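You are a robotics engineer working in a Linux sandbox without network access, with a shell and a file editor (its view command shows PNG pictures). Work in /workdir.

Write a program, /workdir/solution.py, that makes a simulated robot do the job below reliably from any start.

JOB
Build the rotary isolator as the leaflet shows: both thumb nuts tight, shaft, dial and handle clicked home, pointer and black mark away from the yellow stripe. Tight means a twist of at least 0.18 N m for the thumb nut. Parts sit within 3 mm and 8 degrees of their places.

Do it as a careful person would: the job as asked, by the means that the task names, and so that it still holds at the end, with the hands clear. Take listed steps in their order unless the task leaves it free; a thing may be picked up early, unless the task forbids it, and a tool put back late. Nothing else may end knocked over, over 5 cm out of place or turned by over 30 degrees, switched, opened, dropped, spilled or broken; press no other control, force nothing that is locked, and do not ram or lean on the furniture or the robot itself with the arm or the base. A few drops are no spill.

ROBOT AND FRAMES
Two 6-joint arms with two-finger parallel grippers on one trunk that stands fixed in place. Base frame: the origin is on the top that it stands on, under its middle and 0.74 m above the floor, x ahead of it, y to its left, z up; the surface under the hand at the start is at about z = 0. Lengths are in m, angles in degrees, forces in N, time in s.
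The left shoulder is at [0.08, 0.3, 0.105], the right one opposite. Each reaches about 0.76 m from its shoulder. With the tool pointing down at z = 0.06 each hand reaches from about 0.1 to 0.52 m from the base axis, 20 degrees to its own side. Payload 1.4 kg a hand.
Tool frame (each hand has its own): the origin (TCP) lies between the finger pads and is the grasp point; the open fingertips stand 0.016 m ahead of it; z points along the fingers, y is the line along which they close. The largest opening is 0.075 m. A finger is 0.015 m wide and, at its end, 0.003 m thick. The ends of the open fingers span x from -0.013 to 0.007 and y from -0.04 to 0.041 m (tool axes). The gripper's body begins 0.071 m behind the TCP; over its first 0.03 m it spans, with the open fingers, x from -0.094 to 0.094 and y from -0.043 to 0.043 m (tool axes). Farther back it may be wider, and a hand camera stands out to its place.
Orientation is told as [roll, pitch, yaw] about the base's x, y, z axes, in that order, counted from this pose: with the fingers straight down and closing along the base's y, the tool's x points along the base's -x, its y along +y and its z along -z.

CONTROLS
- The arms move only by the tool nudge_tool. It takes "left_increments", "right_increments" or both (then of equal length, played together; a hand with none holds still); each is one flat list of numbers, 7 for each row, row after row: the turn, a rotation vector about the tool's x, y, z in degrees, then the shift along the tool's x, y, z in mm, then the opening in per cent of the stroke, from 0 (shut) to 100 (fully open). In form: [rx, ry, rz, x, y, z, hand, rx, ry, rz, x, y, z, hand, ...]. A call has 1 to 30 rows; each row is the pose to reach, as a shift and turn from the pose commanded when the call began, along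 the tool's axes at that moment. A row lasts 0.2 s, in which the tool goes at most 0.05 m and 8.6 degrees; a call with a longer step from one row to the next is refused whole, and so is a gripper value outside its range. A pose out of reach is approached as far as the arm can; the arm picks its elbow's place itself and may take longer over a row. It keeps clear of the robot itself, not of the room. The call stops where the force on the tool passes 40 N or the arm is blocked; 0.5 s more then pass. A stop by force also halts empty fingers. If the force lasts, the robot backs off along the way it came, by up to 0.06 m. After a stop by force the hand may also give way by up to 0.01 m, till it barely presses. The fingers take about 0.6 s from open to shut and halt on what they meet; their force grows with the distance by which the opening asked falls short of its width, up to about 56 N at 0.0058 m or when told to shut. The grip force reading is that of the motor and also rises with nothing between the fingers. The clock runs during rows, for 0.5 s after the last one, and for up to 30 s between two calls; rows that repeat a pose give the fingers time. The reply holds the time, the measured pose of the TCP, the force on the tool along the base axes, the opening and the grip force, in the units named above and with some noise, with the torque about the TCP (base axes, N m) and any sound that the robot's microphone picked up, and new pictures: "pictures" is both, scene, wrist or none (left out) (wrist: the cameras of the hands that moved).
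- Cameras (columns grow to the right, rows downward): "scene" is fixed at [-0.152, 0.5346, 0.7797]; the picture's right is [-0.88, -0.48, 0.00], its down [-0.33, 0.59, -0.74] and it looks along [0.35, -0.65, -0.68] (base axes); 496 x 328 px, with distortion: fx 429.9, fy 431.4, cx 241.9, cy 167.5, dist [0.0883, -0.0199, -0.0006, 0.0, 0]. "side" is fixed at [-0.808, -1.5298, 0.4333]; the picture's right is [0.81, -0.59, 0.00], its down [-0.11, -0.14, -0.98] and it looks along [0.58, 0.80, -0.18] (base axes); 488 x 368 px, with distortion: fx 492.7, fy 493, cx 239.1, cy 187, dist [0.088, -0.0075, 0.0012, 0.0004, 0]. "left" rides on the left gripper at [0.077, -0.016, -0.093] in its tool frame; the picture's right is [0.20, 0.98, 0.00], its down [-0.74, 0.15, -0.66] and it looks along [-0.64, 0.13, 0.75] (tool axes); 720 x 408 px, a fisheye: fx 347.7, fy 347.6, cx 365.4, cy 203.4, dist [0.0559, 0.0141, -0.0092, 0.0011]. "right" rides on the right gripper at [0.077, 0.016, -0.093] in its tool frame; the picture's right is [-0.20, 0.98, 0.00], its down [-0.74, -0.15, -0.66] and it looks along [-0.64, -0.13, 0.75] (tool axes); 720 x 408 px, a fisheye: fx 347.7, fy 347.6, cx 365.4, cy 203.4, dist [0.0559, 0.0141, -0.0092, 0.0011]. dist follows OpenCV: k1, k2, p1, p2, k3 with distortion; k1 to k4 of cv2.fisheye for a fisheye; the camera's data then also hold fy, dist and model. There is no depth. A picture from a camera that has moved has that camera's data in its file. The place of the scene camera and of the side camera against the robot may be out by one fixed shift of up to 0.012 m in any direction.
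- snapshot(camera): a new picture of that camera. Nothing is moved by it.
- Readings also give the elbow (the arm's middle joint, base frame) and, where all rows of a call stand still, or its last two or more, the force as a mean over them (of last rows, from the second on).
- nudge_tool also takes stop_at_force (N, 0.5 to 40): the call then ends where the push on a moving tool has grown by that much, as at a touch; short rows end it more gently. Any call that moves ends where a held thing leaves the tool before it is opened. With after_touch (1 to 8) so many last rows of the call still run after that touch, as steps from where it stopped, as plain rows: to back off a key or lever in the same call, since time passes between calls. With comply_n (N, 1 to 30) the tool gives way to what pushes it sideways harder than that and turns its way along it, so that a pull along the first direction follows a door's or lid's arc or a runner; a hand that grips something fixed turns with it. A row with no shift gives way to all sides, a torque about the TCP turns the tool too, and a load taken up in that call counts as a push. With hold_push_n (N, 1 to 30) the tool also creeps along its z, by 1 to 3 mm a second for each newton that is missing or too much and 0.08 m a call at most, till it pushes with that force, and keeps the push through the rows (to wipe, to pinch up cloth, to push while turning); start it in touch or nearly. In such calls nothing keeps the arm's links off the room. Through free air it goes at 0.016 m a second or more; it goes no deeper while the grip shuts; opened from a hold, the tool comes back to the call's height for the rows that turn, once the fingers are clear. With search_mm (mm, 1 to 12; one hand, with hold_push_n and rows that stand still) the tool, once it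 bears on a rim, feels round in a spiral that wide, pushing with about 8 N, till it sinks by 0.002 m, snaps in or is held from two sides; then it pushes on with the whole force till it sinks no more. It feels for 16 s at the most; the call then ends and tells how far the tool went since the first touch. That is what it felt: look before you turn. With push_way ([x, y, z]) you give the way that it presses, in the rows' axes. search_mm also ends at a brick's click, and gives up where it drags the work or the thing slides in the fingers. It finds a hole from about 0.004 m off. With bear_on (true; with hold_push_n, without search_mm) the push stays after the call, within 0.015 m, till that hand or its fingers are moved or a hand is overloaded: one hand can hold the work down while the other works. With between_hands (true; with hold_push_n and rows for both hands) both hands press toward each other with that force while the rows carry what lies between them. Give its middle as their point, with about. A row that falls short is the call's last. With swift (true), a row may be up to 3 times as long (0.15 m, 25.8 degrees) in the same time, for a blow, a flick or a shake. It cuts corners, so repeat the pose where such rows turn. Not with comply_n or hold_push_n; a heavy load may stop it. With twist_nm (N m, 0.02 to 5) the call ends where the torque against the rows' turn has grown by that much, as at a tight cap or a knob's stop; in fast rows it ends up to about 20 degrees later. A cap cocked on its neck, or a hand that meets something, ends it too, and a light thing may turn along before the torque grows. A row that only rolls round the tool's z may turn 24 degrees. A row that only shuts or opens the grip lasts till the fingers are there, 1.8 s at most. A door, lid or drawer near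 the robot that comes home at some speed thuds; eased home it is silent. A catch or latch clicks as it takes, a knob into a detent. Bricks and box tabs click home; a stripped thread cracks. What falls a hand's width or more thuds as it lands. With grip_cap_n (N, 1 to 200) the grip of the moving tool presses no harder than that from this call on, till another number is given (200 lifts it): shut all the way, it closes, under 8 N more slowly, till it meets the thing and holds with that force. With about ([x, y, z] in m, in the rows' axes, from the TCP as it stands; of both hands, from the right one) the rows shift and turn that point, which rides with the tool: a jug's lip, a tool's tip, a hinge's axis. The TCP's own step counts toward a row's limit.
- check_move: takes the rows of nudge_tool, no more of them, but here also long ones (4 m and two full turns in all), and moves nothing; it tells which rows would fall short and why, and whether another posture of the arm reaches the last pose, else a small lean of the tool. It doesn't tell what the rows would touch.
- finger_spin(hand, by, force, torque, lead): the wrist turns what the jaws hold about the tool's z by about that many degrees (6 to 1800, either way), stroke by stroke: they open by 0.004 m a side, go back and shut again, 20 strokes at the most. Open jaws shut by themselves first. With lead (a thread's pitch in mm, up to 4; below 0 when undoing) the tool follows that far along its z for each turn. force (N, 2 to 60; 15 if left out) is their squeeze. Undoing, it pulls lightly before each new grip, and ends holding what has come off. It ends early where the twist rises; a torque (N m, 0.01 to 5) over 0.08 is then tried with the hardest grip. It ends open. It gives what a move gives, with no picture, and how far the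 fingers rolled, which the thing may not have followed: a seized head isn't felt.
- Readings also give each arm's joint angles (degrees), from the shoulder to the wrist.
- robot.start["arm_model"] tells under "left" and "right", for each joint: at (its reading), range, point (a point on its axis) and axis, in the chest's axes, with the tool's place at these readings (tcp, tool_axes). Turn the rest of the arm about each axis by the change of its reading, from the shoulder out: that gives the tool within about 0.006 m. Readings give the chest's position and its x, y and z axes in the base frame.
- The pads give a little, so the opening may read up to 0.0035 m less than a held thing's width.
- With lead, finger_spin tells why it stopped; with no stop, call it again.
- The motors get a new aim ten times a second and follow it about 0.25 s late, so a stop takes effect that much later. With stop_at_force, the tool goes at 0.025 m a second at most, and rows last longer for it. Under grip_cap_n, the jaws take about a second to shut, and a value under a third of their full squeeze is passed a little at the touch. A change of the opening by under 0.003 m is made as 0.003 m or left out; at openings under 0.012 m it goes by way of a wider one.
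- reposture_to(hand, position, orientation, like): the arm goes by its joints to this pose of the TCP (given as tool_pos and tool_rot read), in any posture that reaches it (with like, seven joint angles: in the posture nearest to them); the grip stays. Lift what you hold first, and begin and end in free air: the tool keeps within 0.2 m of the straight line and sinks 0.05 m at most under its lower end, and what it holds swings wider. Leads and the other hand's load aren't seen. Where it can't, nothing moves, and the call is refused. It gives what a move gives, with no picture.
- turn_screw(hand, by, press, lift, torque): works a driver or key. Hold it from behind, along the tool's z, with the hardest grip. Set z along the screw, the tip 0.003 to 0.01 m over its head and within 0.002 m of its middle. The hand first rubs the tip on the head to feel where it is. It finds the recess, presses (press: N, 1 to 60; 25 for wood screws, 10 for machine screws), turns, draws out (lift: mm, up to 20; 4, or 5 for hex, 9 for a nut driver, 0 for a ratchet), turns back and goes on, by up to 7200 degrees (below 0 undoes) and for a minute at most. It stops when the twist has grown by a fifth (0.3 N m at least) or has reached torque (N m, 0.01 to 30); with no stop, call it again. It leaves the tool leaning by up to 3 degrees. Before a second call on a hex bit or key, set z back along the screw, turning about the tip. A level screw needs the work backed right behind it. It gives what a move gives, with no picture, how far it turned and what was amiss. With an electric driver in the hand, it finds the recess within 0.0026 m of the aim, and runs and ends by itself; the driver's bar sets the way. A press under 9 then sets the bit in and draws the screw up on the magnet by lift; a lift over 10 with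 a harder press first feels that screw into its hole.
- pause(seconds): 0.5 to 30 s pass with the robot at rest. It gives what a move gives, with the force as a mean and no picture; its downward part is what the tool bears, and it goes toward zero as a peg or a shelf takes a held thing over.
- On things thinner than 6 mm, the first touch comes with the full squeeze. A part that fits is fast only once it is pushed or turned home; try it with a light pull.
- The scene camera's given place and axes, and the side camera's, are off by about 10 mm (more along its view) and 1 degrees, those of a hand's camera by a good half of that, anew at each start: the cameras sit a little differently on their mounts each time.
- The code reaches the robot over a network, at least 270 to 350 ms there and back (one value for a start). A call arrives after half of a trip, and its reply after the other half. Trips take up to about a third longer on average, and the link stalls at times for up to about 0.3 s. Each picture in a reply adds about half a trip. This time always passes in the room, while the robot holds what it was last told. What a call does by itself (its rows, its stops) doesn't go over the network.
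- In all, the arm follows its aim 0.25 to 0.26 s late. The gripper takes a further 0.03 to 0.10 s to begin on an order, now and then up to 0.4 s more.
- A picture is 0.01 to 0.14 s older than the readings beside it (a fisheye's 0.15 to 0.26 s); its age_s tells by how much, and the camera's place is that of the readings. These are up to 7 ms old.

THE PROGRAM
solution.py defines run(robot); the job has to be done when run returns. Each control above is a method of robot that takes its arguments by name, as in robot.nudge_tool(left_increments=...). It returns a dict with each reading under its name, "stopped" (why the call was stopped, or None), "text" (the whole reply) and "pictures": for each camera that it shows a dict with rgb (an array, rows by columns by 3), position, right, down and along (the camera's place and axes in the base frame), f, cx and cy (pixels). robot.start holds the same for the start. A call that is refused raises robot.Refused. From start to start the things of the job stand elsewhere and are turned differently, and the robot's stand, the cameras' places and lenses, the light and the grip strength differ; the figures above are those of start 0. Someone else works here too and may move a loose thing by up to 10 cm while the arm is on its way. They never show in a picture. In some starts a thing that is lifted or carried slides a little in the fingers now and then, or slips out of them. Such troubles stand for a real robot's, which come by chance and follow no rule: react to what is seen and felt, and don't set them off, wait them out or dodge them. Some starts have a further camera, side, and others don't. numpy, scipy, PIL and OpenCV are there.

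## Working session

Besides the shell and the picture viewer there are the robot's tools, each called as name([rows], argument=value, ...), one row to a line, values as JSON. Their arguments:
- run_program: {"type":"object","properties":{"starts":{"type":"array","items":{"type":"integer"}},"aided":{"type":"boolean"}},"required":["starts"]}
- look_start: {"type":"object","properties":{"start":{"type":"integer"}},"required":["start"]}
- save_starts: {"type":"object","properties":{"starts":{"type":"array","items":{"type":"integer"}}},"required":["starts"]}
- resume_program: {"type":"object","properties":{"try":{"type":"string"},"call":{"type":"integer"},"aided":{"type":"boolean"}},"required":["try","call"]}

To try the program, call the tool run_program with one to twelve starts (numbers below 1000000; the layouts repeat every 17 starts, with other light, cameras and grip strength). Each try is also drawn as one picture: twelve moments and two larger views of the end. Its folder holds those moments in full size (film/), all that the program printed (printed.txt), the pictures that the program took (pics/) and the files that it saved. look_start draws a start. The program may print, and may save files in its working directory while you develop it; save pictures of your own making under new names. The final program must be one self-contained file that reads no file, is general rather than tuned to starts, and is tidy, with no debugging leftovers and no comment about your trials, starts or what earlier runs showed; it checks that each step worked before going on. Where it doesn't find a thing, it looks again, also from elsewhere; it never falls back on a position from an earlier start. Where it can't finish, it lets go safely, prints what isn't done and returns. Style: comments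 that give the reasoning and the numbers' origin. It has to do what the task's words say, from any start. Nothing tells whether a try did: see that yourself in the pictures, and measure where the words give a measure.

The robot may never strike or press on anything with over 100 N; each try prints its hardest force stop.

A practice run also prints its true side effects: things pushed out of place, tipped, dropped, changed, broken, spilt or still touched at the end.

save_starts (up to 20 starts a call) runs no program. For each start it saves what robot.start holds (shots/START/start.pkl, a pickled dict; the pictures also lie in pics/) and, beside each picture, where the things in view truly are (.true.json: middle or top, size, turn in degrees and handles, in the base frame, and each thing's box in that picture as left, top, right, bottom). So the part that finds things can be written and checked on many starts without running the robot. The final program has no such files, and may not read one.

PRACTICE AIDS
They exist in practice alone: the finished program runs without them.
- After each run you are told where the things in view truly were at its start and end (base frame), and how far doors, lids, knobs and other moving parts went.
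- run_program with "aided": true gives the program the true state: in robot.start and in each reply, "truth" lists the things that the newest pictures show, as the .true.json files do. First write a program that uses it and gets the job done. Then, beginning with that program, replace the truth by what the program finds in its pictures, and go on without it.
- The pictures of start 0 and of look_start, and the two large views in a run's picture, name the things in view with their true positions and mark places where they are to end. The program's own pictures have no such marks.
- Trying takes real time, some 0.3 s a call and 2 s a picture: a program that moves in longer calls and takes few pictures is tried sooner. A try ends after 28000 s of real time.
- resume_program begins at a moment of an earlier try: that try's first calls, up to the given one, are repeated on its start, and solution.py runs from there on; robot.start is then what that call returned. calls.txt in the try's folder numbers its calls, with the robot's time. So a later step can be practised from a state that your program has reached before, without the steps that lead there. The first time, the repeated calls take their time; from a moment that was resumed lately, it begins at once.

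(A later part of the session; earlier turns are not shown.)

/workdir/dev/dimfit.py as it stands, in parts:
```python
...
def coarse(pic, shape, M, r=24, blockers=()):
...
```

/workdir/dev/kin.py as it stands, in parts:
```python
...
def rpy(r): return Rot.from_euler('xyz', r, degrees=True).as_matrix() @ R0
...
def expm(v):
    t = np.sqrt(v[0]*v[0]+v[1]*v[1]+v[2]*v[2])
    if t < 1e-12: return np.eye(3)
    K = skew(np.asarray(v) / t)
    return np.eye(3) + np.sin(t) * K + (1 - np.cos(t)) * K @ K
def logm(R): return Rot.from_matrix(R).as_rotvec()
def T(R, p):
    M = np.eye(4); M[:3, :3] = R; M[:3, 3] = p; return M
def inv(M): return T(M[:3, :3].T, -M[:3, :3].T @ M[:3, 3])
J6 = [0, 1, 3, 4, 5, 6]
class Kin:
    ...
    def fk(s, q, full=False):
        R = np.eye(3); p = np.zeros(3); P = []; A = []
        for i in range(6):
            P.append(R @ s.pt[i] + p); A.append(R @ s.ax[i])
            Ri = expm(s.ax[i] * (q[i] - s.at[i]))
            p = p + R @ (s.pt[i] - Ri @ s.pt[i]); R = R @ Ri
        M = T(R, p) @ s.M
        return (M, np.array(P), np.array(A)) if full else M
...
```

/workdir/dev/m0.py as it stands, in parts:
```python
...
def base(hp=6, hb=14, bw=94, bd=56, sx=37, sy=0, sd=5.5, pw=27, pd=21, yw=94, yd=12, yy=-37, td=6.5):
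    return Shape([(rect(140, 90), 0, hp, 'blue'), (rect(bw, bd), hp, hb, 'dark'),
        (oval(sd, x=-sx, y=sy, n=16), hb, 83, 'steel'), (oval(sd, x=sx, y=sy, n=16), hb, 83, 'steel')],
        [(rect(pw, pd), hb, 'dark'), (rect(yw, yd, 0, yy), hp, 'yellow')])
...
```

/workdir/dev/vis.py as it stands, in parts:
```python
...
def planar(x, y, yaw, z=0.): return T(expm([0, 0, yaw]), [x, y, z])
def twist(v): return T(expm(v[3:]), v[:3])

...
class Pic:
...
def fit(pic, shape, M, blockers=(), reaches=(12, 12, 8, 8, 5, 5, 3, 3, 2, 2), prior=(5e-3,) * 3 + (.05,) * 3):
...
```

run_program(starts=[2,13,1], aided=true)

```text
start 2: the program ran to its end; ended at 275 s after 161 calls; force stops 0; side effects: none; picture: runs/005_start2/film.png
truly, at the start (base frame, m): contact deck middle [0.221, 0.074, 0.008], turned 133.0 degrees; contact bridge middle [0.216, -0.414, 0.005], turned 161.0 degrees; switch cam middle [0.405, -0.19, 0.006], turned -103.0 degrees; contact deck middle [0.358, -0.005, 0.008], turned -144.0 degrees; contact bridge middle [0.296, -0.477, 0.005], turned -156.0 degrees; switch cam middle [0.106, -0.2, 0.006], turned -140.0 degrees; contact deck middle [0.185, 0.213, 0.008], turned 38.0 degrees; contact bridge middle [0.253, -0.573, 0.005], turned -95.0 degrees; switch cam middle [0.145, -0.35, 0.006], turned -179.0 degrees; end plate middle [0.148, -0.105, 0.007], turned -103.0 degrees; square shaft middle [0.222, -0.043, 0.047], turned -123.0 degrees; thumb nut middle [0.164, -0.564, 0.007], turned 39.0 degrees; thumb nut middle [0.412, -0.257, 0.007], turned 59.0 degrees; dial plate middle [0.291, -0.317, 0.012], turned -157.0 degrees; switch handle middle [0.405, -0.447, 0.015], turned 124.0 degrees; isolator base middle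 [0.295, -0.15, 0.042], turned -90.0 degrees
truly, at the end (base frame, m): contact deck middle [0.221, 0.074, 0.008], turned 133.0 degrees; contact bridge middle [0.216, -0.414, 0.005], turned 161.0 degrees; switch cam middle [0.405, -0.19, 0.006], turned -103.0 degrees; contact deck middle [0.358, -0.005, 0.008], turned -144.0 degrees; contact bridge middle [0.296, -0.477, 0.005], turned -156.0 degrees; switch cam middle [0.106, -0.2, 0.006], turned -140.0 degrees; contact deck middle [0.185, 0.213, 0.008], turned 38.0 degrees; contact bridge middle [0.253, -0.573, 0.005], turned -95.0 degrees; switch cam middle [0.145, -0.35, 0.006], turned -179.0 degrees; end plate middle [0.148, -0.105, 0.007], turned -103.0 degrees; square shaft middle [0.222, -0.043, 0.047], turned -123.0 degrees; thumb nut middle [0.164, -0.564, 0.007], turned 39.0 degrees; thumb nut middle [0.412, -0.257, 0.007], turned 59.0 degrees; dial plate middle [0.291, -0.317, 0.012], turned -157.0 degrees; switch handle middle [0.405, -0.447, 0.015], turned 124.0 degrees; isolator base middle [0.295, -0.15, 0.042], turned -90.0 degrees
1842] -> [0.2296, -0.09, 0.1826] [8.2, -11.9, -43.2] None [-0.3, -1.7, -0.5] 0.0749 []
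cal [ 0.2461 -0.1567  0.1613] -> [0.2468, -0.1583, 0.1634] [6.0, -1.2, 63.7] None [0.6, -0.4, 0.6] 0.0749 []
cal [ 0.2871 -0.0757  0.1568] -> [0.2853, -0.0743, 0.1564] [3.5, -9.4, -26.6] None [0.2, 0.1, -0.3] 0.0749 []
cal [ 0.2697 -0.2394  0.1872] -> [0.2697, -0.2343, 0.1866] [-8.8, -5.0, 22.6] None [1.0, 1.3, 0.4] 0.0749 []
cal [ 0.2895 -0.1983  0.1653] -> [0.2859, -0.2054, 0.167] [-6.8, 3.9, 80.0] None [-1.1, -1.2, -0.2] 0.0749 []
cal [ 0.2309 -0.1967  0.1523] -> [0.2307, -0.1959, 0.1502] [-11.9, 6.5, 122.7] None [-0.3, 1.0, 1.6] 0.0749 []
cal [ 0.2373 -0.2089  0.169 ] -> [0.2403, -0.2095, 0.1698] [4.8, -2.5, -0.1] None [1.0, 0.7, 0.7] 0.0749 []
cal [ 0.3524 -0.1894  0.1957] -> [0.3494, -0.1916, 0.1943] [-11.5, -1.9, 133.5] None [0.5, 0.2, 0.6] 0.0749 []
cal [ 0.297  -0.0022  0.1502] -> [0.2967, 0.0002, 0.1521] [14.6, -30.9, -51.2] None [-0.6, -4.3, -2.5] 0.0749 []
cal [ 0.2541 -0.2081  0.1857] -> [0.253, -0.2098, 0.1854] [10.7, -10.8, 32.2] None [-0.7, 0.9, -0.6] 0.0749 []
cal [ 0.3153 -0.1084  0.2163] -> [0.3139, -0.1063, 0.216] [14.3, 1.4, -31.6] None [-2.0, -1.8, -2.0] 0.0749 []
cal [ 0.2066 -0.1803  0.1726] -> [0.204, -0.1783, 0.174] [12.3, -3.2, -8.2] None [2.2, 0.4, 1.0] 0.0749 []
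cal [ 0.2459 -0.1664  0.1892] -> [0.2453, -0.1675, 0.1888] [-13.0, 9.1, 115.7] None [1.1, 1.5, 1.4] 0.0749 []
cal [ 0.2235 -0.0672  0.1729] -> [0.2241, -0.0703, 0.1726] [5.3, -7.9, 25.2] None [1.3, 0.5, 0.5] 0.0749 []
cal [ 0.3245 -0.2005  0.1572] -> [0.321, -0.1979, 0.1586] [-9.0, 8.2, 59.5] None [-2.7, -2.3, -1.3] 0.0749 []
cal [ 0.2468 -0.2051  0.1504] -> [0.2483, -0.2072, 0.149] [-4.5, -7.0, 42.1] None [0.5, 0.6, 0.9] 0.0749 []
cal [ 0.3635 -0.2928  0.1949] -> [0.3634, -0.2953, 0.1938] [-12.3, -22.5, 81.9] None [1.7, -0.8, 1.8] 0.0749 []
cal [ 0.3316 -0.1183  0.2044] -> [0.3313, -0.1169, 0.2057] [5.6, 8.6, -85.7] None [1.8, 0.0, -0.4] 0.0749 []
cal [ 0.2168 -0.1552  0.1613] -> [0.214, -0.156, 0.1615] [14.9, -22.2, 10.4] None [1.2, 1.1, 2.0] 0.0749 []
cal [ 0.3228 -0.1652  0.1745] -> [0.3222, -0.1601, 0.1762] [-13.9, 9.0, 107.5] None [-0.7, -1.2, -0.6] 0.0749 []
cal [ 0.3003 -0.1561  0.2165] -> [0.3018, -0.1568, 0.217] [-11.1, 12.7, 146.6] None [0.2, 0.1, -1.5] 0.0749 []
None [ 0.295 -0.15   0.15 ] -> [0.2929, -0.1515, 0.1505] [-0.2, -4.7, 46.1] None [-0.1, -0.4, 1.1] 0.0749 []
fr [ 0.295 -0.15   0.135] -> [0.2952, -0.1468, 0.1335] [0.2, -0.7, 88.7] None [0.5, -0.1, 1.5] 0.0749 []

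start 13: the program ran to its end; ended at 271 s after 161 calls; force stops 0; side effects: none; picture: runs/005_start13/film.png
truly, at the start (base frame, m): contact deck middle [0.344, -0.036, 0.008], turned 107.0 degrees; contact bridge middle [0.258, -0.41, 0.005], turned -18.0 degrees; switch cam middle [0.27, -0.486, 0.006], turned 150.0 degrees; contact deck middle [0.422, 0.131, 0.008], turned 97.0 degrees; contact bridge middle [0.134, -0.344, 0.005], turned -58.0 degrees; switch cam middle [0.181, -0.273, 0.006], turned -82.0 degrees; contact deck middle [0.258, 0.111, 0.008], turned -34.0 degrees; contact bridge middle [0.264, -0.311, 0.005], turned -115.0 degrees; switch cam middle [0.249, -0.363, 0.006], turned -82.0 degrees; end plate middle [0.135, -0.179, 0.007], turned -75.0 degrees; square shaft middle [0.276, -0.088, 0.047], turned -83.0 degrees; thumb nut middle [0.319, -0.604, 0.007], turned 18.0 degrees; thumb nut middle [0.306, -0.34, 0.007], turned -89.0 degrees; dial plate middle [0.412, -0.147, 0.012], turned -94.0 degrees; switch handle middle [0.157, -0.538, 0.015], turned 40.0 degrees; isolator base middle [0.295, -0.2, 0.042], turned -90.0 degrees
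truly, at the end (base frame, m): contact deck middle [0.344, -0.036, 0.008], turned 107.0 degrees; contact bridge middle [0.258, -0.41, 0.005], turned -18.0 degrees; switch cam middle [0.27, -0.486, 0.006], turned 150.0 degrees; contact deck middle [0.422, 0.131, 0.008], turned 97.0 degrees; contact bridge middle [0.134, -0.344, 0.005], turned -58.0 degrees; switch cam middle [0.181, -0.273, 0.006], turned -82.0 degrees; contact deck middle [0.258, 0.111, 0.008], turned -34.0 degrees; contact bridge middle [0.264, -0.311, 0.005], turned -115.0 degrees; switch cam middle [0.249, -0.363, 0.006], turned -82.0 degrees; end plate middle [0.135, -0.179, 0.007], turned -75.0 degrees; square shaft middle [0.276, -0.088, 0.047], turned -83.0 degrees; thumb nut middle [0.319, -0.604, 0.007], turned 18.0 degrees; thumb nut middle [0.306, -0.34, 0.007], turned -89.0 degrees; dial plate middle [0.412, -0.147, 0.012], turned -94.0 degrees; switch handle middle [0.157, -0.538, 0.015], turned 40.0 degrees; isolator base middle [0.295, -0.2, 0.042], turned -90.0 degrees
 [0.2288, -0.1371, 0.1836] [8.2, -11.0, -43.5] None [0.2, 0.0, -2.2] 0.0749 []
cal [ 0.3276 -0.0623  0.1771] -> [0.3302, -0.0667, 0.1785] [5.1, -10.4, -42.8] None [-2.5, -2.2, -2.1] 0.0749 []
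cal [ 0.2877 -0.1258  0.1568] -> [0.2851, -0.1265, 0.1564] [2.2, -9.5, -27.4] None [2.2, 1.4, 2.1] 0.0749 []
cal [ 0.2698 -0.2891  0.1872] -> [0.2722, -0.2882, 0.1852] [-8.8, -5.4, 24.1] None [1.6, 0.6, 1.5] 0.0749 []
cal [ 0.2893 -0.2479  0.1653] -> [0.2874, -0.2497, 0.1674] [-6.4, 3.2, 79.8] None [1.9, 0.1, 2.0] 0.0749 []
cal [ 0.2304 -0.2465  0.1523] -> [0.23, -0.2444, 0.1514] [-12.1, 6.5, 122.6] None [-0.2, -0.5, 0.7] 0.0749 []
cal [ 0.2377 -0.2586  0.169 ] -> [0.241, -0.2605, 0.1688] [4.4, -2.2, -0.3] None [-1.3, -0.5, -0.6] 0.0749 []
cal [ 0.2976 -0.0529  0.1502] -> [0.2958, -0.0509, 0.1522] [14.4, -30.2, -51.8] None [-0.4, -2.2, 0.4] 0.0749 []
cal [ 0.3159 -0.1586  0.2163] -> [0.3181, -0.1599, 0.2166] [14.0, 0.1, -34.2] None [-2.3, -0.6, -2.5] 0.0749 []
cal [ 0.2071 -0.23    0.1726] -> [0.2062, -0.2333, 0.173] [12.3, -3.8, -6.9] None [1.5, 1.1, 1.0] 0.0749 []
cal [ 0.2455 -0.2161  0.1892] -> [0.2417, -0.2129, 0.1893] [-12.5, 8.0, 115.7] None [0.9, 1.0, 1.2] 0.0749 []
cal [ 0.2241 -0.1168  0.1729] -> [0.2267, -0.1193, 0.1731] [5.1, -8.1, 24.8] None [1.7, 1.8, 1.6] 0.0749 []
cal [ 0.3244 -0.2501  0.1572] -> [0.3213, -0.2481, 0.1567] [-8.9, 8.0, 60.2] None [-1.9, -0.7, -0.2] 0.0749 []
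cal [ 0.247  -0.2546  0.1504] -> [0.2486, -0.2577, 0.1508] [-4.6, -6.9, 41.6] None [1.8, 1.0, 0.9] 0.0749 []
cal [ 0.3633 -0.3424  0.1949] -> [0.3618, -0.3439, 0.1914] [-12.3, -22.3, 82.3] None [-3.1, 0.9, -1.8] 0.0749 []
cal [ 0.3319 -0.1689  0.2044] -> [0.3328, -0.1681, 0.2074] [5.3, 8.5, -86.4] None [2.1, -0.2, 1.6] 0.0749 []
cal [ 0.3256 -0.1321  0.1639] -> [0.321, -0.1302, 0.1672] [11.2, -9.4, -80.9] None [0.8, -0.9, 1.2] 0.0749 []
cal [ 0.2174 -0.2049  0.1613] -> [0.2212, -0.2047, 0.1591] [13.6, -23.9, 11.7] None [-2.3, 1.0, -0.1] 0.0749 []
cal [ 0.3225 -0.2151  0.1745] -> [0.3182, -0.2146, 0.1726] [-12.4, 9.1, 107.4] None [-0.9, -1.7, -0.5] 0.0749 []
cal [ 0.2998 -0.2062  0.2165] -> [0.3033, -0.2063, 0.2156] [-11.9, 13.0, 146.5] None [-0.3, 1.3, -0.7] 0.0749 []
cal [ 0.2191 -0.1832  0.1639] -> [0.2179, -0.1853, 0.1654] [12.9, -5.9, 38.2] None [1.5, 1.3, 1.9] 0.0749 []
None [ 0.295 -0.2    0.15 ] -> [0.2915, -0.1966, 0.151] [1.3, -5.1, 43.7] None [-2.2, -0.5, -0.2] 0.0749 []
fr [ 0.295 -0.2    0.135] -> [0.2959, -0.2017, 0.1339] [-0.2, 0.2, 90.0] None [1.7, 1.1, 0.7] 0.0749 []

start 1: the program ran to its end; ended at 274 s after 161 calls; force stops 0; side effects: none; picture: runs/005_start1/film.png
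truly, at the start (base frame, m): contact deck middle [0.194, 0.112, 0.008], turned -102.0 degrees; contact bridge middle [0.158, -0.168, 0.005], turned -44.0 degrees; switch cam middle [0.169, -0.092, 0.006], turned -11.0 degrees; contact deck middle [-0.006, -0.199, 0.008], turned 61.0 degrees; contact bridge middle [0.349, -0.411, 0.005], turned -92.0 degrees; switch cam middle [0.358, -0.302, 0.006], turned -78.0 degrees; contact deck middle [0.075, 0.069, 0.008], turned -65.0 degrees; contact bridge middle [0.246, -0.303, 0.005], turned -87.0 degrees; switch cam middle [0.479, -0.467, 0.006], turned -140.0 degrees; end plate middle [0.23, -0.034, 0.007], turned -15.0 degrees; square shaft middle [0.185, -0.245, 0.047], turned -10.0 degrees; thumb nut middle [0.534, -0.313, 0.007], turned 93.0 degrees; thumb nut middle [0.584, -0.367, 0.007], turned -135.0 degrees; dial plate middle [0.439, -0.259, 0.012], turned -12.0 degrees; switch handle middle [0.445, -0.593, 0.015], turned -141.0 degrees; isolator base middle [0.315, -0.18, 0.042], turned -45.0 degrees
truly, at the end (base frame, m): contact deck middle [0.194, 0.112, 0.008], turned -102.0 degrees; contact bridge middle [0.158, -0.168, 0.005], turned -44.0 degrees; switch cam middle [0.169, -0.092, 0.006], turned -11.0 degrees; contact deck middle [-0.006, -0.199, 0.008], turned 61.0 degrees; contact bridge middle [0.349, -0.411, 0.005], turned -92.0 degrees; switch cam middle [0.358, -0.302, 0.006], turned -78.0 degrees; contact deck middle [0.075, 0.069, 0.008], turned -65.0 degrees; contact bridge middle [0.246, -0.303, 0.005], turned -87.0 degrees; switch cam middle [0.479, -0.467, 0.006], turned -140.0 degrees; end plate middle [0.23, -0.034, 0.007], turned -15.0 degrees; square shaft middle [0.185,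 -0.245, 0.047], turned -10.0 degrees; thumb nut middle [0.534, -0.313, 0.007], turned 93.0 degrees; thumb nut middle [0.584, -0.367, 0.007], turned -135.0 degrees; dial plate middle [0.439, -0.259, 0.012], turned -12.0 degrees; switch handle middle [0.445, -0.593, 0.015], turned -141.0 degrees; isolator base middle [0.315, -0.18, 0.042], turned -45.0 degrees
1223  0.1842] -> [0.2454, -0.1213, 0.1837] [7.9, -12.1, -43.1] None [1.5, 1.3, 0.3] 0.075 []
cal [ 0.3072 -0.1064  0.1568] -> [0.3077, -0.1118, 0.1563] [2.9, -10.1, -28.6] None [-2.7, -1.3, -1.9] 0.075 []
cal [ 0.2901 -0.2698  0.1872] -> [0.2932, -0.2646, 0.1876] [-8.4, -5.4, 23.8] None [2.1, 1.2, 0.6] 0.075 []
cal [ 0.3101 -0.2281  0.1653] -> [0.3066, -0.2296, 0.1663] [-6.6, 3.6, 80.2] None [0.5, -0.5, 1.9] 0.075 []
cal [ 0.2512 -0.2261  0.1523] -> [0.2517, -0.2259, 0.1511] [-12.0, 6.9, 122.5] None [1.4, -0.2, 1.6] 0.075 []
cal [ 0.2575 -0.2395  0.169 ] -> [0.2603, -0.2415, 0.1683] [5.0, -2.0, -0.2] None [-2.1, -0.9, -0.7] 0.075 []
cal [ 0.3726 -0.2187  0.1957] -> [0.3692, -0.2208, 0.1957] [-11.5, -1.5, 133.5] None [0.5, 0.9, 1.7] 0.075 []
cal [ 0.3167 -0.0331  0.1502] -> [0.3166, -0.0307, 0.1523] [14.7, -30.6, -51.2] None [-0.9, -3.0, -2.6] 0.075 []
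cal [ 0.2747 -0.2384  0.1857] -> [0.2725, -0.2401, 0.1854] [10.3, -10.5, 32.5] None [-1.6, -0.5, -2.4] 0.075 []
cal [ 0.2333 -0.2913  0.1828] -> [0.2346, -0.2902, 0.1836] [-10.3, -16.1, 16.7] None [1.6, -0.6, 1.5] 0.075 []
cal [ 0.3352 -0.1392  0.2163] -> [0.3388, -0.1395, 0.2134] [13.9, -0.1, -33.3] None [-1.8, -1.6, -2.2] 0.075 []
cal [ 0.2268 -0.2109  0.1726] -> [0.2246, -0.2088, 0.1782] [12.4, -3.9, -8.0] None [0.7, 0.5, 1.8] 0.075 []
cal [ 0.2664 -0.1958  0.1892] -> [0.2646, -0.1967, 0.1856] [-12.5, 8.3, 116.0] None [0.5, 1.1, 1.2] 0.075 []
cal [ 0.2442 -0.0977  0.1729] -> [0.2449, -0.0995, 0.1711] [5.4, -8.0, 24.6] None [1.3, 1.4, 0.9] 0.075 []
cal [ 0.3451 -0.2305  0.1572] -> [0.3447, -0.2295, 0.1576] [-9.3, 7.9, 60.2] None [-0.3, 0.2, 0.8] 0.075 []
cal [ 0.2674 -0.2353  0.1504] -> [0.2688, -0.2376, 0.1523] [-4.2, -6.9, 41.6] None [1.0, 0.6, 0.1] 0.075 []
cal [ 0.3842 -0.3225  0.1949] -> [0.3816, -0.326, 0.1936] [-12.5, -22.1, 82.4] None [-0.2, -0.2, -0.2] 0.075 []
cal [ 0.351  -0.1487  0.2044] -> [0.3513, -0.1455, 0.2054] [5.3, 9.0, -86.2] None [3.0, 0.6, 2.5] 0.075 []
cal [ 0.3447 -0.112   0.1639] -> [0.3408, -0.1098, 0.1661] [11.2, -9.9, -80.9] None [-1.0, -0.4, 0.7] 0.075 []
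cal [ 0.2373 -0.1857  0.1613] -> [0.2411, -0.1854, 0.1605] [14.0, -24.1, 11.2] None [1.1, 0.4, 1.0] 0.075 []
cal [ 0.3432 -0.1948  0.1745] -> [0.3403, -0.1958, 0.1733] [-12.4, 9.3, 107.6] None [-1.2, -0.8, -0.1] 0.075 []
None [ 0.315 -0.18   0.15 ] -> [0.3151, -0.181, 0.1501] [-1.1, -4.5, 46.2] None [-0.9, -1.1, 0.0] 0.075 []
fr [ 0.315 -0.18   0.135] -> [0.3157, -0.1795, 0.1336] [0.1, 0.3, -44.7] None [3.3, 1.1, 0.6] 0.075 []
```

```bash
ls /workdir/runs
```

```text
002_start4
003_start9
004_start2
005_start1
005_start13
005_start2
```

```bash
cd /workdir/dev; cat > calfit.py <<'EOF'
from m0 import *; from mont import *; from dimfit import *
import pickle, sys
from scipy.optimize import least_squares
def tool(l,h): return T(rpy(l[h+'_tool_rot']),l[h+'_tool_pos'])
BP=dict(hp=6,hb=14,bw=94,bd=56,sx=38,sd=5.4,pw=26.8,pd=20.8,yw=95,yd=10,yy=-37.2)
sh=base(**BP)
out={}
for run,(x,y,yaw) in (('005_start2',(.295,-.15,-90)),('005_start13',(.295,-.2,-90)),('005_start1',(.315,-.18,-45))):
    L=pickle.load(open(f'/workdir/runs/{run}/log.pkl','rb')); st=L[0]; k=Kin(st,'right'); B=planar(x,y,np.radians(yaw))
    X0=inv(tool(st,'right'))@Pic(st['pictures']['right']).told
    def pred(v,l):
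        q=np.radians(l['right_joint angles'])[J6]
        return k.fk(q+v[:6])@inv(k.fk(q))@Pic(l['pictures']['right']).told@twist(v[6:12])
    D=[]; v=np.zeros(12)
    def solve():
        def res(v):
            o=[v[:6]/.05,v[6:9]/.006,v[9:]/.007]
            for l,C in D:
                E=inv(pred(v,l))@C; o+= [E[:3,3]/.001, logm(E[:3,:3])/.004]
            return np.concatenate(o)
        return least_squares(res,v,loss='soft_l1').x
    todo=[l for l in L if l['tag'] in('cal','fr') and l.get('pictures')]
    for rnd in range(2):
      D0=D; D=[] if rnd else D
      for n,l in enumerate(todo):
        pic=Pic(l['pictures']['right']); M=inv(pred(v,l))@B; best=None
        wide=(rnd==0 and len(D)<4)
        for dy in ((-6,0,6) if wide else (0,)):
          for s in ((0.88,0.94,1,1.06) if wide else (1,)):
            M1=M@planar(0,0,np.radians(dy)); M1[:3,3]*=s
            M1=coarse(pic,sh,M1,50 if wide else 12); M1,inf=fit(pic,sh,M1,reaches=(6,6,4,4,3,3,2,2),prior=(.01,)*3+(.04,)*3)
            sc=(inf['w']*np.exp(-inf['off']**2)).mean()
            if best is None or sc>best[0]: best=(sc,M1)
        if best[0]>0.6:
            D.append((l,B@inv(best[1])))
            if rnd==0 and len(D) in (1,2,3,4,6,10): v=solve()
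        if rnd==0 and len(D)>=10: break
    print(run,len(D),len(todo),np.degrees(v[:6]).round(2),(v[6:9]*1000).round(1),np.degrees(v[9:]).round(2))
    out[run]=(st,[({a:b for a,b in l.items() if a!='pictures'},Pic(l['pictures']['right']).told,C) for l,C in D],B)
pickle.dump(out,open('cal.pkl','wb'))
EOF
time python3 calfit.py
```

```text
005_start2 55 55 [-0.29 -2.95  6.08 -5.6  -3.73  3.26] [ 2.1  7.3 -8.8] [0.4  0.15 0.17]
005_start13 39 55 [-1.69  0.34 -0.05  0.97 -2.59 -0.96] [ 1.3 -3.7  6. ] [-0.22 -0.44 -0.43]
005_start1 55 55 [0.16 0.38 0.54 0.11 1.15 1.14] [-1.9 -7.2  5. ] [-0.13 -0.13 -0.06]
real	2m30.638s
user	2m58.026s
sys	0m12.941s
```

```bash
cd /workdir/dev; python3 - <<'EOF'
import pickle
from kin import *
np.set_printoptions(linewidth=200,suppress=True)
L=pickle.load(open('/workdir/runs/005_start2/log.pkl','rb')); k=Kin(L[0],'right')
F=[l for l in L if l['tag']=='fr']
def tool(l,h='right'): return T(rpy(l[h+'_tool_rot']),l[h+'_tool_pos'])
M0=tool(F[0]); c=np.zeros(6)
for l in F[1:34]+F[65:82]+F[97:115]:
    c+=l['extra']['row'][:6]; E=inv(M0)@tool(l)
    print(c[3:].round(2),c[2].round(1),(E[:3,3]*1000).round(1),np.degrees(logm(E[:3,:3])).round(1),np.array(l['right_joint angles'])[J6],l['right_contact_force'],l['right_moment'])
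EOF
```

```text
[0.75 0.   0.  ] 0.0 [0.8 0.2 0.6] [-0.1  0.1 -0.1] [ 39.4   7.4  94.8  77.6  89.3 -49.4] [1.1, 2.9, 0.6] [0.04, -0.04, -0.01]
[1.5 0.  0. ] 0.0 [2.3 0.4 1.4] [-0.3  0.2 -0.1] [ 39.2   7.3  95.1  77.6  89.3 -49.6] [2.2, 2.1, 0.7] [0.05, 0.01, -0.02]
[2.25 0.   0.  ] 0.0 [2.7 0.2 1.2] [-0.2  0.2 -0.1] [ 39.2   7.2  95.1  77.6  89.3 -49.7] [2.0, 2.0, 1.2] [0.05, 0.03, -0.03]
[3. 0. 0.] 0.0 [2.7 0.2 1.2] [-0.3  0.2 -0.1] [ 39.1   7.2  95.1  77.6  89.3 -49.7] [2.6, 2.1, 0.8] [0.04, 0.0, -0.03]
[3.75 0.   0.  ] 0.0 [ 4.8 -0.1  1.1] [-0.3  0.2 -0.1] [ 38.8   7.1  95.3  77.6  89.3 -50. ] [1.7, 1.7, -0.2] [0.01, 0.0, -0.03]
[4.5 0.  0. ] 0.0 [ 4.8 -0.1  1.1] [-0.3  0.2 -0.1] [ 38.8   7.1  95.3  77.6  89.3 -50. ] [0.7, 1.9, 1.2] [0.02, 0.01, -0.04]
[5.25 0.   0.  ] 0.0 [5.7 0.2 1.2] [-0.3  0.2 -0.1] [ 38.7   6.9  95.6  77.6  89.3 -50.1] [1.6, 2.0, 0.6] [0.03, 0.01, -0.01]
[6. 0. 0.] 0.0 [ 6.1 -0.   1.1] [-0.2  0.2 -0.2] [ 38.6   6.8  95.6  77.6  89.3 -50.2] [1.3, 1.4, 0.7] [0.03, 0.0, -0.04]
[5.25 0.   0.  ] 0.0 [ 6.1 -0.   1.1] [-0.2  0.2 -0.2] [ 38.6   6.8  95.6  77.6  89.3 -50.2] [2.4, 2.5, 0.9] [0.0, -0.05, -0.03]
[4.5 0.  0. ] 0.0 [5.5 0.2 1. ] [-0.2  0.2 -0.3] [ 38.7   6.9  95.5  77.6  89.3 -50.2] [-1.8, -0.8, -1.5] [0.01, 0.02, -0.02]
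[3.75 0.   0.  ] 0.0 [5.3 0.3 0.9] [-0.2  0.2 -0.3] [ 38.8   6.9  95.5  77.6  89.3 -50.2] [-2.0, -0.3, -1.5] [0.01, -0.01, 0.01]
[3. 0. 0.] 0.0 [4.  0.2 0.3] [-0.1  0.1 -0.5] [ 39.    6.9  95.3  77.6  89.3 -50.2] [-2.6, -1.9, -1.7] [0.01, -0.01, -0.02]
[2.25 0.   0.  ] 0.0 [3.9 0.2 0.2] [-0.1  0.1 -0.5] [ 39.    6.9  95.2  77.6  89.3 -50.2] [-1.8, -2.1, -1.5] [0.06, 0.0, -0.03]
[1.5 0.  0. ] 0.0 [3.2 0.3 0.1] [-0.1  0.1 -0.7] [ 39.2   6.9  95.2  77.6  89.3 -50.2] [-2.1, -2.5, -1.0] [0.02, -0.02, -0.03]
[0.75 0.   0.  ] 0.0 [2.4 0.5 1.2] [-0.2  0.2 -0.8] [ 39.3   7.2  95.2  77.6  89.3 -50.2] [-2.4, -1.3, -1.3] [0.01, 0.04, 0.0]
[0. 0. 0.] 0.0 [2.4 0.5 1.2] [-0.2  0.2 -0.8] [ 39.3   7.2  95.2  77.6  89.3 -50.2] [-1.6, -1.7, -1.8] [0.05, 0.02, 0.02]
[-0.75  0.    0.  ] 0.0 [1.3 0.6 0.2] [-0.1  0.1 -0.9] [ 39.4   7.2  95.   77.7  89.3 -50.2] [-1.1, -2.4, -2.5] [0.01, -0.01, 0.05]
[-1.5  0.   0. ] 0.0 [0.7 0.4 0.2] [-0.1  0.1 -1. ] [ 39.6   7.2  94.9  77.7  89.3 -50.2] [-1.5, -3.0, -0.9] [0.0, -0.03, 0.0]
[-2.25  0.    0.  ] 0.0 [0.2 0.7 0.3] [-0.1  0.1 -1.2] [ 39.7   7.3  94.9  77.7  89.3 -50.2] [-1.8, -2.2, -1.8] [0.02, 0.02, 0.0]
[-3.  0.  0.] 0.0 [-1.7  0.3 -0.2] [-0.   0.  -1.2] [ 39.9   7.5  94.5  77.7  89.3 -50. ] [-0.6, -1.8, -0.8] [0.04, -0.01, 0.01]
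[-3.75  0.    0.  ] 0.0 [-2.8  0.6  0. ] [-0.1  0.  -1.2] [ 40.    7.7  94.4  77.7  89.3 -49.9] [-1.4, -2.0, -1.7] [0.02, -0.01, 0.0]
[-4.5  0.   0. ] 0.0 [-3.1  0.1  0.2] [-0.1  0.1 -1.2] [ 40.    7.8  94.2  77.7  89.3 -49.9] [-2.0, -2.2, -1.5] [0.07, -0.03, 0.03]
[-5.25  0.    0.  ] 0.0 [-4.2 -0.1 -0.1] [-0.   0.  -1.2] [ 40.2   8.   93.9  77.8  89.3 -49.7] [-2.3, -2.3, -0.3] [0.05, 0.02, 0.06]
[-6.  0.  0.] 0.0 [-5.1  0.  -0. ] [-0.   0.  -1.2] [ 40.3   8.   93.9  77.8  89.3 -49.6] [-0.8, -2.1, 0.1] [0.02, 0.0, 0.04]
[-5.25  0.    0.  ] 0.0 [-4.9 -0.2 -0. ] [-0.   0.  -1.1] [ 40.3   8.   93.9  77.8  89.3 -49.6] [-1.4, -1.2, -1.3] [0.01, -0.01, 0.02]
[-4.5  0.   0. ] 0.0 [-3.8 -0.7 -0.3] [-0.   0.  -0.9] [ 40.1   8.   93.9  77.8  89.3 -49.6] [-0.1, -0.2, 0.5] [0.03, 0.03, 0.0]
[-3.75  0.    0.  ] 0.0 [-3.8 -0.6 -0.3] [-0.   0.  -0.9] [ 40.1   8.   93.9  77.8  89.3 -49.6] [-0.8, -0.5, 0.6] [0.04, 0.03, 0.04]
[-3.  0.  0.] 0.0 [-3.1 -0.8 -0.1] [-0.   0.  -0.8] [ 39.9   8.   94.   77.8  89.3 -49.6] [0.7, 1.0, 1.4] [0.03, -0.01, -0.04]
[-2.25  0.    0.  ] 0.0 [-3.  -0.8 -0.1] [-0.   0.  -0.8] [ 39.9   8.   94.   77.8  89.3 -49.6] [0.7, 0.9, 1.0] [0.04, 0.01, 0.01]
[-1.5  0.   0. ] 0.0 [-2.2 -1.1  0.4] [-0.1  0.1 -0.7] [ 39.8   8.   94.   77.8  89.3 -49.6] [1.3, 1.4, 1.3] [0.06, -0.02, 0.02]
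[-0.75  0.    0.  ] 0.0 [-0.7 -0.1  1.1] [-0.2  0.2 -0.6] [ 39.7   7.8  94.5  77.7  89.3 -49.6] [1.3, 1.1, 1.3] [0.01, 0.02, 0.0]
[0. 0. 0.] 0.0 [0.2 0.1 1.1] [-0.2  0.2 -0.5] [ 39.5   7.6  94.6  77.7  89.4 -49.6] [1.5, 1.4, 0.2] [0.06, 0.01, -0.01]
[0.   0.75 0.  ] 0.0 [0.5 0.8 1. ] [-0.2  0.2 -0.5] [ 39.6   7.4  94.8  77.7  89.4 -49.6] [2.2, 2.5, 0.7] [0.02, 0.05, 0.0]
[0.   0.75 0.75] 0.0 [ 1.1 -0.7  1.2] [-0.2  0.3 -0.7] [ 39.4   7.7  94.6  77.8  89.4 -50.1] [2.3, 1.3, 0.1] [0.02, 0.02, -0.01]
[0.   0.75 1.5 ] 0.0 [1.3 0.3 1.9] [-0.4  0.4 -0.8] [ 39.4   7.6  94.9  77.7  89.4 -50. ] [2.9, 1.5, 1.1] [0.0, 0.01, 0.04]
[0.   0.75 2.25] 0.0 [1.8 0.6 2.4] [-0.5  0.5 -0.7] [ 39.4   7.6  95.   77.7  89.4 -50. ] [2.1, 2.0, 1.6] [-0.01, 0.02, -0.02]
[0.   0.75 3.  ] 0.0 [2.8 1.  3.9] [-0.6  0.6 -0.7] [ 39.3   7.5  95.5  77.5  89.4 -50. ] [2.1, 2.4, 2.0] [-0.02, 0.03, 0.02]
[0.   0.75 3.75] 0.0 [2.4 1.1 4.4] [-0.6  0.6 -0.7] [ 39.4   7.5  95.6  77.4  89.4 -50. ] [0.4, -0.9, 0.3] [-0.01, 0.03, 0.03]
[0.   0.75 4.5 ] 0.0 [2.5 0.9 4.2] [-0.5  0.5 -0.7] [ 39.4   7.5  95.6  77.3  89.4 -50. ] [2.3, 1.3, 1.5] [0.0, 0.07, 0.0]
[0.   0.75 5.25] 0.0 [2.4 1.1 6. ] [-0.5  0.5 -0.8] [ 39.4   7.5  96.   77.   89.4 -50. ] [3.5, 1.9, 1.6] [-0.05, 0.04, 0.03]
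[0.   0.75 6.  ] 0.0 [2.6 1.1 7.2] [-0.5  0.5 -0.7] [ 39.4   7.5  96.3  76.7  89.4 -50. ] [2.5, 1.4, 0.7] [-0.02, 0.03, -0.03]
[0.   0.75 5.25] 0.0 [2.4 1.2 7.1] [-0.5  0.5 -0.8] [ 39.4   7.5  96.2  76.7  89.4 -50. ] [1.8, 0.9, -0.4] [0.01, 0.03, -0.01]
[0.   0.75 4.5 ] 0.0 [2.3 0.9 6.5] [-0.4  0.5 -0.7] [ 39.4   7.5  96.1  76.7  89.4 -50. ] [-0.5, -0.5, -1.2] [-0.03, 0.03, -0.02]
[0.   0.75 3.75] 0.0 [1.7 0.1 5.6] [-0.3  0.3 -0.7] [ 39.4   7.5  95.9  76.7  89.4 -50. ] [-0.9, -0.3, -2.0] [0.02, -0.01, 0.01]
[0.   0.75 3.  ] 0.0 [ 1.6 -0.8  4.9] [-0.1  0.2 -0.7] [ 39.3   7.5  95.7  76.8  89.4 -50. ] [-1.5, -0.6, -1.9] [0.04, -0.01, -0.01]
[0.   0.75 2.25] 0.0 [ 1.  -0.9  3.8] [-0.1  0.2 -0.7] [ 39.4   7.5  95.4  76.9  89.4 -50. ] [0.6, -0.4, -1.3] [0.03, -0.01, -0.04]
[0.   0.75 1.5 ] 0.0 [ 1.4 -1.   3. ] [-0.1  0.2 -0.7] [ 39.3   7.5  95.3  77.1  89.4 -50.1] [-0.9, -0.6, -1.3] [0.05, 0.01, -0.03]
[0.   0.75 0.75] 0.0 [ 0.6 -1.   1.3] [-0.   0.1 -0.7] [ 39.4   7.5  94.9  77.4  89.4 -50.1] [-1.4, -1.3, -1.7] [0.0, -0.02, -0.02]
[0.   0.75 0.  ] 0.0 [ 0.7 -0.4  0.3] [-0.1  0.2 -0.8] [ 39.5   7.5  94.6  77.7  89.4 -50.1] [-1.4, -0.4, -0.9] [0.03, -0.01, 0.03]
[ 0.    0.75 -0.75] 0.0 [ 0.9 -0.5 -0.4] [-0.1  0.2 -0.7] [ 39.4   7.5  94.5  77.9  89.4 -50.1] [0.5, -0.2, -1.8] [0.03, -0.01, -0.01]
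[ 0.    0.75 -0.75] 0.3 [ 2.5  0.8 -0. ] [-0.4  0.5 -0.7] [ 39.4   7.5  94.7  78.2  89.4 -50. ] [1.7, 1.1, 0.6] [-0.01, 0.03, 0.01]
[ 0.    0.75 -0.75] 0.6 [2.7 0.7 0.5] [-0.4  0.4 -0.6] [ 39.3   7.4  94.8  78.1  89.4 -50. ] [1.1, 2.6, 1.3] [-0.04, 0.05, 0.03]
[ 0.    0.75 -0.75] 0.9 [2.7 0.8 0.8] [-0.5  0.4 -0.6] [ 39.3   7.4  94.9  78.1  89.4 -50. ] [2.4, 2.2, 0.4] [-0.05, 0.01, 0.02]
[ 0.    0.75 -0.75] 1.2 [2.3 1.6 0.9] [-0.4  0.5 -0.1] [ 39.4   7.4  95.   77.9  89.5 -49.4] [2.5, 1.7, 1.3] [0.01, 0.04, 0.01]
[ 0.    0.75 -0.75] 1.5 [2.5 1.7 0.9] [-0.4  0.5 -0.1] [ 39.4   7.4  95.   77.9  89.5 -49.4] [1.8, 0.9, 1.8] [0.0, 0.06, 0.07]
[ 0.    0.75 -0.75] 1.8 [2.5 0.6 0.4] [-0.3  0.3  0.3] [ 39.2   7.4  94.8  77.9  89.4 -49.2] [-1.6, -0.8, -1.3] [0.01, 0.0, 0.02]
[ 0.    0.75 -0.75] 2.1 [ 1.7 -0.3 -0.4] [-0.2  0.2  0.6] [ 39.2   7.6  94.4  78.   89.4 -48.9] [-2.7, -1.1, -1.3] [-0.01, -0.02, 0.02]
[ 0.    0.75 -0.75] 2.4 [ 1.9 -0.4 -0.4] [-0.1  0.2  1. ] [ 39.1   7.6  94.4  78.   89.4 -48.6] [-1.4, -1.2, -0.8] [-0.01, 0.0, 0.01]
[ 0.    0.75 -0.75] 2.1 [ 1.9 -0.4 -0.5] [-0.1  0.2  1. ] [ 39.1   7.6  94.3  78.   89.4 -48.6] [-2.4, -0.7, -0.3] [0.0, -0.03, 0.05]
[ 0.    0.75 -0.75] 1.8 [ 1.9 -0.4 -0.5] [-0.1  0.2  1. ] [ 39.1   7.6  94.4  78.   89.4 -48.6] [0.0, -0.3, -0.3] [-0.05, -0.01, 0.02]
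[ 0.    0.75 -0.75] 1.5 [ 1.9 -0.4 -0.5] [-0.1  0.2  1. ] [ 39.1   7.6  94.4  78.   89.4 -48.6] [0.5, -0.4, -0.4] [-0.01, 0.0, -0.03]
[ 0.    0.75 -0.75] 1.2 [ 1.7 -0.3 -0.5] [-0.1  0.2  0.9] [ 39.2   7.5  94.4  78.   89.4 -48.7] [0.4, 0.5, 0.3] [-0.03, 0.01, -0.04]
[ 0.    0.75 -0.75] 0.9 [ 1.7 -0.2 -0.5] [-0.1  0.2  0.8] [ 39.2   7.5  94.4  78.   89.4 -48.7] [0.1, 1.1, -0.3] [0.0, 0.02, -0.04]
[ 0.    0.75 -0.75] 0.6 [2.  0.7 0.1] [-0.3  0.3  0.4] [ 39.3   7.4  94.7  77.9  89.4 -49. ] [1.6, 1.8, 1.6] [0.01, 0.0, 0.0]
[ 0.    0.75 -0.75] 0.3 [ 2.4  0.1 -0. ] [-0.3  0.3  0. ] [ 39.2   7.5  94.6  78.   89.4 -49.5] [-0.2, -0.8, -0.3] [-0.02, 0.0, -0.02]
[ 0.    0.75 -0.75] -0.0 [ 2.3  0.  -0.1] [-0.3  0.3  0. ] [ 39.2   7.5  94.6  78.   89.4 -49.5] [0.0, 0.7, -1.3] [0.02, -0.01, -0.05]
[ 0.    0.75 -0.75] -0.3 [ 1.9  0.2 -0. ] [-0.2  0.3 -0.4] [ 39.3   7.4  94.6  78.   89.4 -49.8] [1.3, 1.1, 0.1] [-0.04, -0.01, -0.03]
[ 0.    0.75 -0.75] -0.6 [ 1.7  0.1 -0.1] [-0.2  0.3 -0.8] [ 39.3   7.4  94.6  78.   89.4 -50.1] [-0.6, 0.5, -0.2] [0.03, -0.03, -0.03]
```

```bash
cd /workdir/dev; cat > calmodel.py <<'EOF'
import pickle
from kin import *
from scipy.optimize import least_squares
np.set_printoptions(linewidth=200,suppress=True)
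out=pickle.load(open('cal.pkl','rb'))
def tool(l,h='right'): return T(rpy(l[h+'_tool_rot']),l[h+'_tool_pos'])
def twist(v): return T(expm(v[3:]), v[:3])
for run,(st,D,B) in out.items():
    k=Kin(st,'right'); D=[d for d in D if d[0]['tag']=='cal']
    Q=np.array([np.radians(l['right_joint angles'])[J6] for l,_,_ in D]); F=[inv(k.fk(q))@c for q,(_,c,_) in zip(Q,D)]
    # gravity-like features
    def grav(q):
        M,P,A=k.fk(q,True); cs=[(P[1]+P[2])/2,(P[2]+P[3])/2,P[4],(P[5]+M[:3,3])/2]; ms=[1.3,1.0,0.7,0.7]; first=[1,2,3,5]
        return np.array([sum(m*np.cross(c-P[j],[0,0,-9.8])@A[j] for c,m,f in zip(cs,ms,first) if f>=j) for j in range(6)])
    Gq=np.array([grav(q) for q in Q]); Sg=np.sign(np.diff(np.vstack([Q[:1],Q]),axis=0))
    for name,feat in (('off',[]),('grav',[Gq]),('scale',[Q-Q.mean(0)]),('back',[Sg]),('grav+scale',[Gq,Q-Q.mean(0)]),('all',[Gq,Q-Q.mean(0),Sg]),('sin',[np.sin(Q),np.cos(Q)])):
        def err(v):
            o=[]
            for i,(l,c,C) in enumerate(D):
                dq=v[:6]+sum(v[12+6*j:18+6*j]*f[i] for j,f in enumerate(feat))
                Cp=k.fk(Q[i]+dq)@F[i]@twist(v[6:12]); E=inv(B)@Cp@inv(C)@B@T(np.eye(3),[0,0,.04]); o.append(np.r_[E[:3,3]-[0,0,.04],logm(E[:3,:3])])
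            return np.array(o)
        def res(v): return np.r_[(err(v)/np.r_[[.0004]*3,[.002]*3]).ravel(),v[:6]/.05,v[6:9]/.006,v[9:12]/.007,v[12:]/.03]
        v=least_squares(res,np.zeros(12+6*len(feat)),loss='soft_l1').x; e=err(v)
        print(run,len(D),name,'mad',(np.median(np.abs(e),0)*1.48*np.r_[[1e3]*3,[57.3]*3]).round(2),'off',np.degrees(v[:6]).round(1),(v[6:9]*1e3).round(1),np.degrees(v[12:]).round(2))
    print(Gq.mean(0).round(2),Gq.std(0).round(2))
EOF
time python3 calmodel.py
```

```text
005_start2 30 off mad [1.49 1.14 3.34 0.5  0.63 0.24] off [-0.6 -2.9  5.9 -5.4 -3.9  3. ] [ 2.3  6.7 -8.8] []
005_start2 30 grav mad [1.6  1.28 1.24 0.42 0.75 0.23] off [-0.6 -4.2  8.4 -5.6 -3.8  3. ] [ 2.   5.8 -8.8] [ 0.    0.26 -0.49  0.46  0.42  4.13]
005_start2 30 scale mad [0.69 1.61 1.3  0.56 0.7  0.36] off [-0.7 -3.2  4.9 -4.2 -3.9  3. ] [ 2.1  3.  -4.4] [ 0.85  3.55  1.11  0.18 -0.42 -0.01]
005_start2 30 back mad [1.02 1.22 2.04 0.38 0.57 0.19] off [-0.6 -3.1  5.9 -5.3 -3.9  3. ] [ 2.2  6.4 -8.3] [-0.01  0.44  0.09 -0.   -0.07 -0.11]
005_start2 30 grav+scale mad [0.7  1.22 1.22 0.43 0.71 0.3 ] off [-0.7 -5.6  9.4 -4.2 -3.9  3. ] [ 2.1  2.  -3.8] [-0.    0.55 -0.95  0.73 -0.62  7.54  0.98 -0.62  1.24 -0.17 -0.97  0.11]
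005_start2 30 all mad [0.63 1.29 1.03 0.52 0.67 0.27] off [-0.6 -5.3  9.9 -4.6 -3.9  3. ] [ 2.2  3.4 -5. ] [ 0.    0.48 -0.97  0.65 -0.6   5.74  1.05 -0.57  1.22  0.14 -0.61  0.11 -0.07  0.11 -0.01 -0.03 -0.07 -0.1 ]
005_start2 30 sin mad [0.7  1.41 1.24 0.57 0.69 0.38] off [-3.4 -1.4  5.1 -3.4 -4.2  3. ] [ 2.2  2.6 -4.1] [ 2.3   3.86 -0.48 -0.65  0.31 -0.07  1.83 -1.52 -1.02 -0.38  0.42 -0.05]
[ 0.    4.43  5.02  0.42 -0.03  0.  ] [0.   1.42 0.16 0.18 0.17 0.03]
005_start13 24 off mad [0.81 0.86 1.04 0.27 0.4  0.23] off [-1.7  0.2  0.2  0.7 -2.6 -0.8] [ 1.3 -2.9  5.8] []
005_start13 24 grav mad [1.19 0.87 1.01 0.3  0.36 0.19] off [-1.7  0.3  1.1  0.4 -2.7 -0.8] [ 1.4 -3.   5.6] [ 0.   -0.02 -0.17  0.69 -0.34  5.75]
005_start13 24 scale mad [0.94 0.88 0.95 0.32 0.39 0.21] off [-1.7  0.2  0.7  0.3 -2.6 -0.8] [ 1.4 -1.6  4.2] [-0.15  0.34  0.46  0.05  0.49 -0.12]
005_start13 24 back mad [0.73 0.77 0.89 0.36 0.38 0.19] off [-1.6  0.2  0.3  0.6 -2.6 -0.9] [ 1.1 -2.5  5.5] [-0.16 -0.05 -0.08 -0.06 -0.07 -0.17]
005_start13 24 grav+scale mad [0.82 1.13 0.88 0.29 0.37 0.2 ] off [-1.7 -0.5  1.1 -0.2 -2.6 -0.8] [ 1.2 -1.4  3.6] [-0.    0.17 -0.05  0.9   0.59  1.58 -0.05 -0.66  0.56  1.12  1.03 -0.1 ]
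005_start13 24 all mad [0.84 0.71 0.79 0.3  0.34 0.18] off [-1.7 -0.4  0.8 -0.2 -2.6 -0.9] [ 1.2 -0.8  3.4] [-0.    0.15  0.01  0.68  0.47  0.9   0.14 -0.58  0.67  1.    1.25 -0.03 -0.15 -0.01 -0.09 -0.04 -0.09 -0.12]
005_start13 24 sin mad [1.13 1.   0.84 0.29 0.35 0.2 ] off [-0.4  0.1  1.5 -0.  -4.5 -0.8] [ 1.4 -2.2  4.9] [-0.57  0.24 -1.09  0.45  1.92 -0.22 -1.13  0.09 -0.08  0.28 -0.66 -0.02]
[ 0.    4.12  5.03  0.44 -0.03 -0.  ] [0.   1.53 0.13 0.13 0.17 0.02]
005_start1 30 off mad [0.73 0.81 0.99 0.25 0.31 0.15] off [-0.   0.5  0.2  0.3  1.   1. ] [-1.4 -7.4  5.5] []
005_start1 30 grav mad [0.62 0.79 1.09 0.24 0.3  0.18] off [-0.   0.6  0.1  0.1  0.9  1. ] [-1.5 -7.5  5.3] [-0.   -0.03  0.02  0.29 -0.14  3.46]
005_start1 30 scale mad [0.71 0.42 0.97 0.27 0.3  0.22] off [-0.   0.5  0.6 -0.2  1.   1. ] [-1.5 -6.1  4. ] [-0.31  0.17  0.41  0.09  0.23 -0.09]
005_start1 30 back mad [0.56 0.86 0.97 0.26 0.24 0.15] off [-0.   0.5  0.3  0.2  1.   1. ] [-1.5 -7.3  5.4] [-0.11  0.01  0.02 -0.04 -0.06 -0.15]
005_start1 30 grav+scale mad [0.69 0.59 0.91 0.28 0.29 0.22] off [-0.   0.9 -0.5 -0.3  1.   1. ] [-1.5 -6.2  3.9] [-0.   -0.09  0.21  0.29  0.66  0.93 -0.27  0.95  0.38  0.6   0.66 -0.07]
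005_start1 30 all mad [0.52 0.46 0.95 0.22 0.3  0.12] off [-0.   1.1  0.5 -0.4  1.   1. ] [-1.5 -6.   3.6] [ 0.   -0.14  0.04  0.32  0.7  -0.56 -0.14  0.97  0.59  0.79  1.01 -0.06 -0.11  0.09 -0.05 -0.03 -0.11 -0.1 ]
005_start1 30 sin mad [0.75 0.47 1.03 0.27 0.32 0.22] off [ 0.1 -0.7  0.9  0.1  0.6  1.1] [-1.4 -6.3  4.3] [-0.25 -0.01 -0.35 -0.14  0.41 -0.14  0.03  1.28 -0.34 -0.03 -0.26 -0.14]
[ 0.    4.47  5.04  0.44 -0.02 -0.  ] [0.   1.5  0.15 0.16 0.16 0.03]
real	0m33.538s
user	0m33.643s
sys	0m0.044s
```

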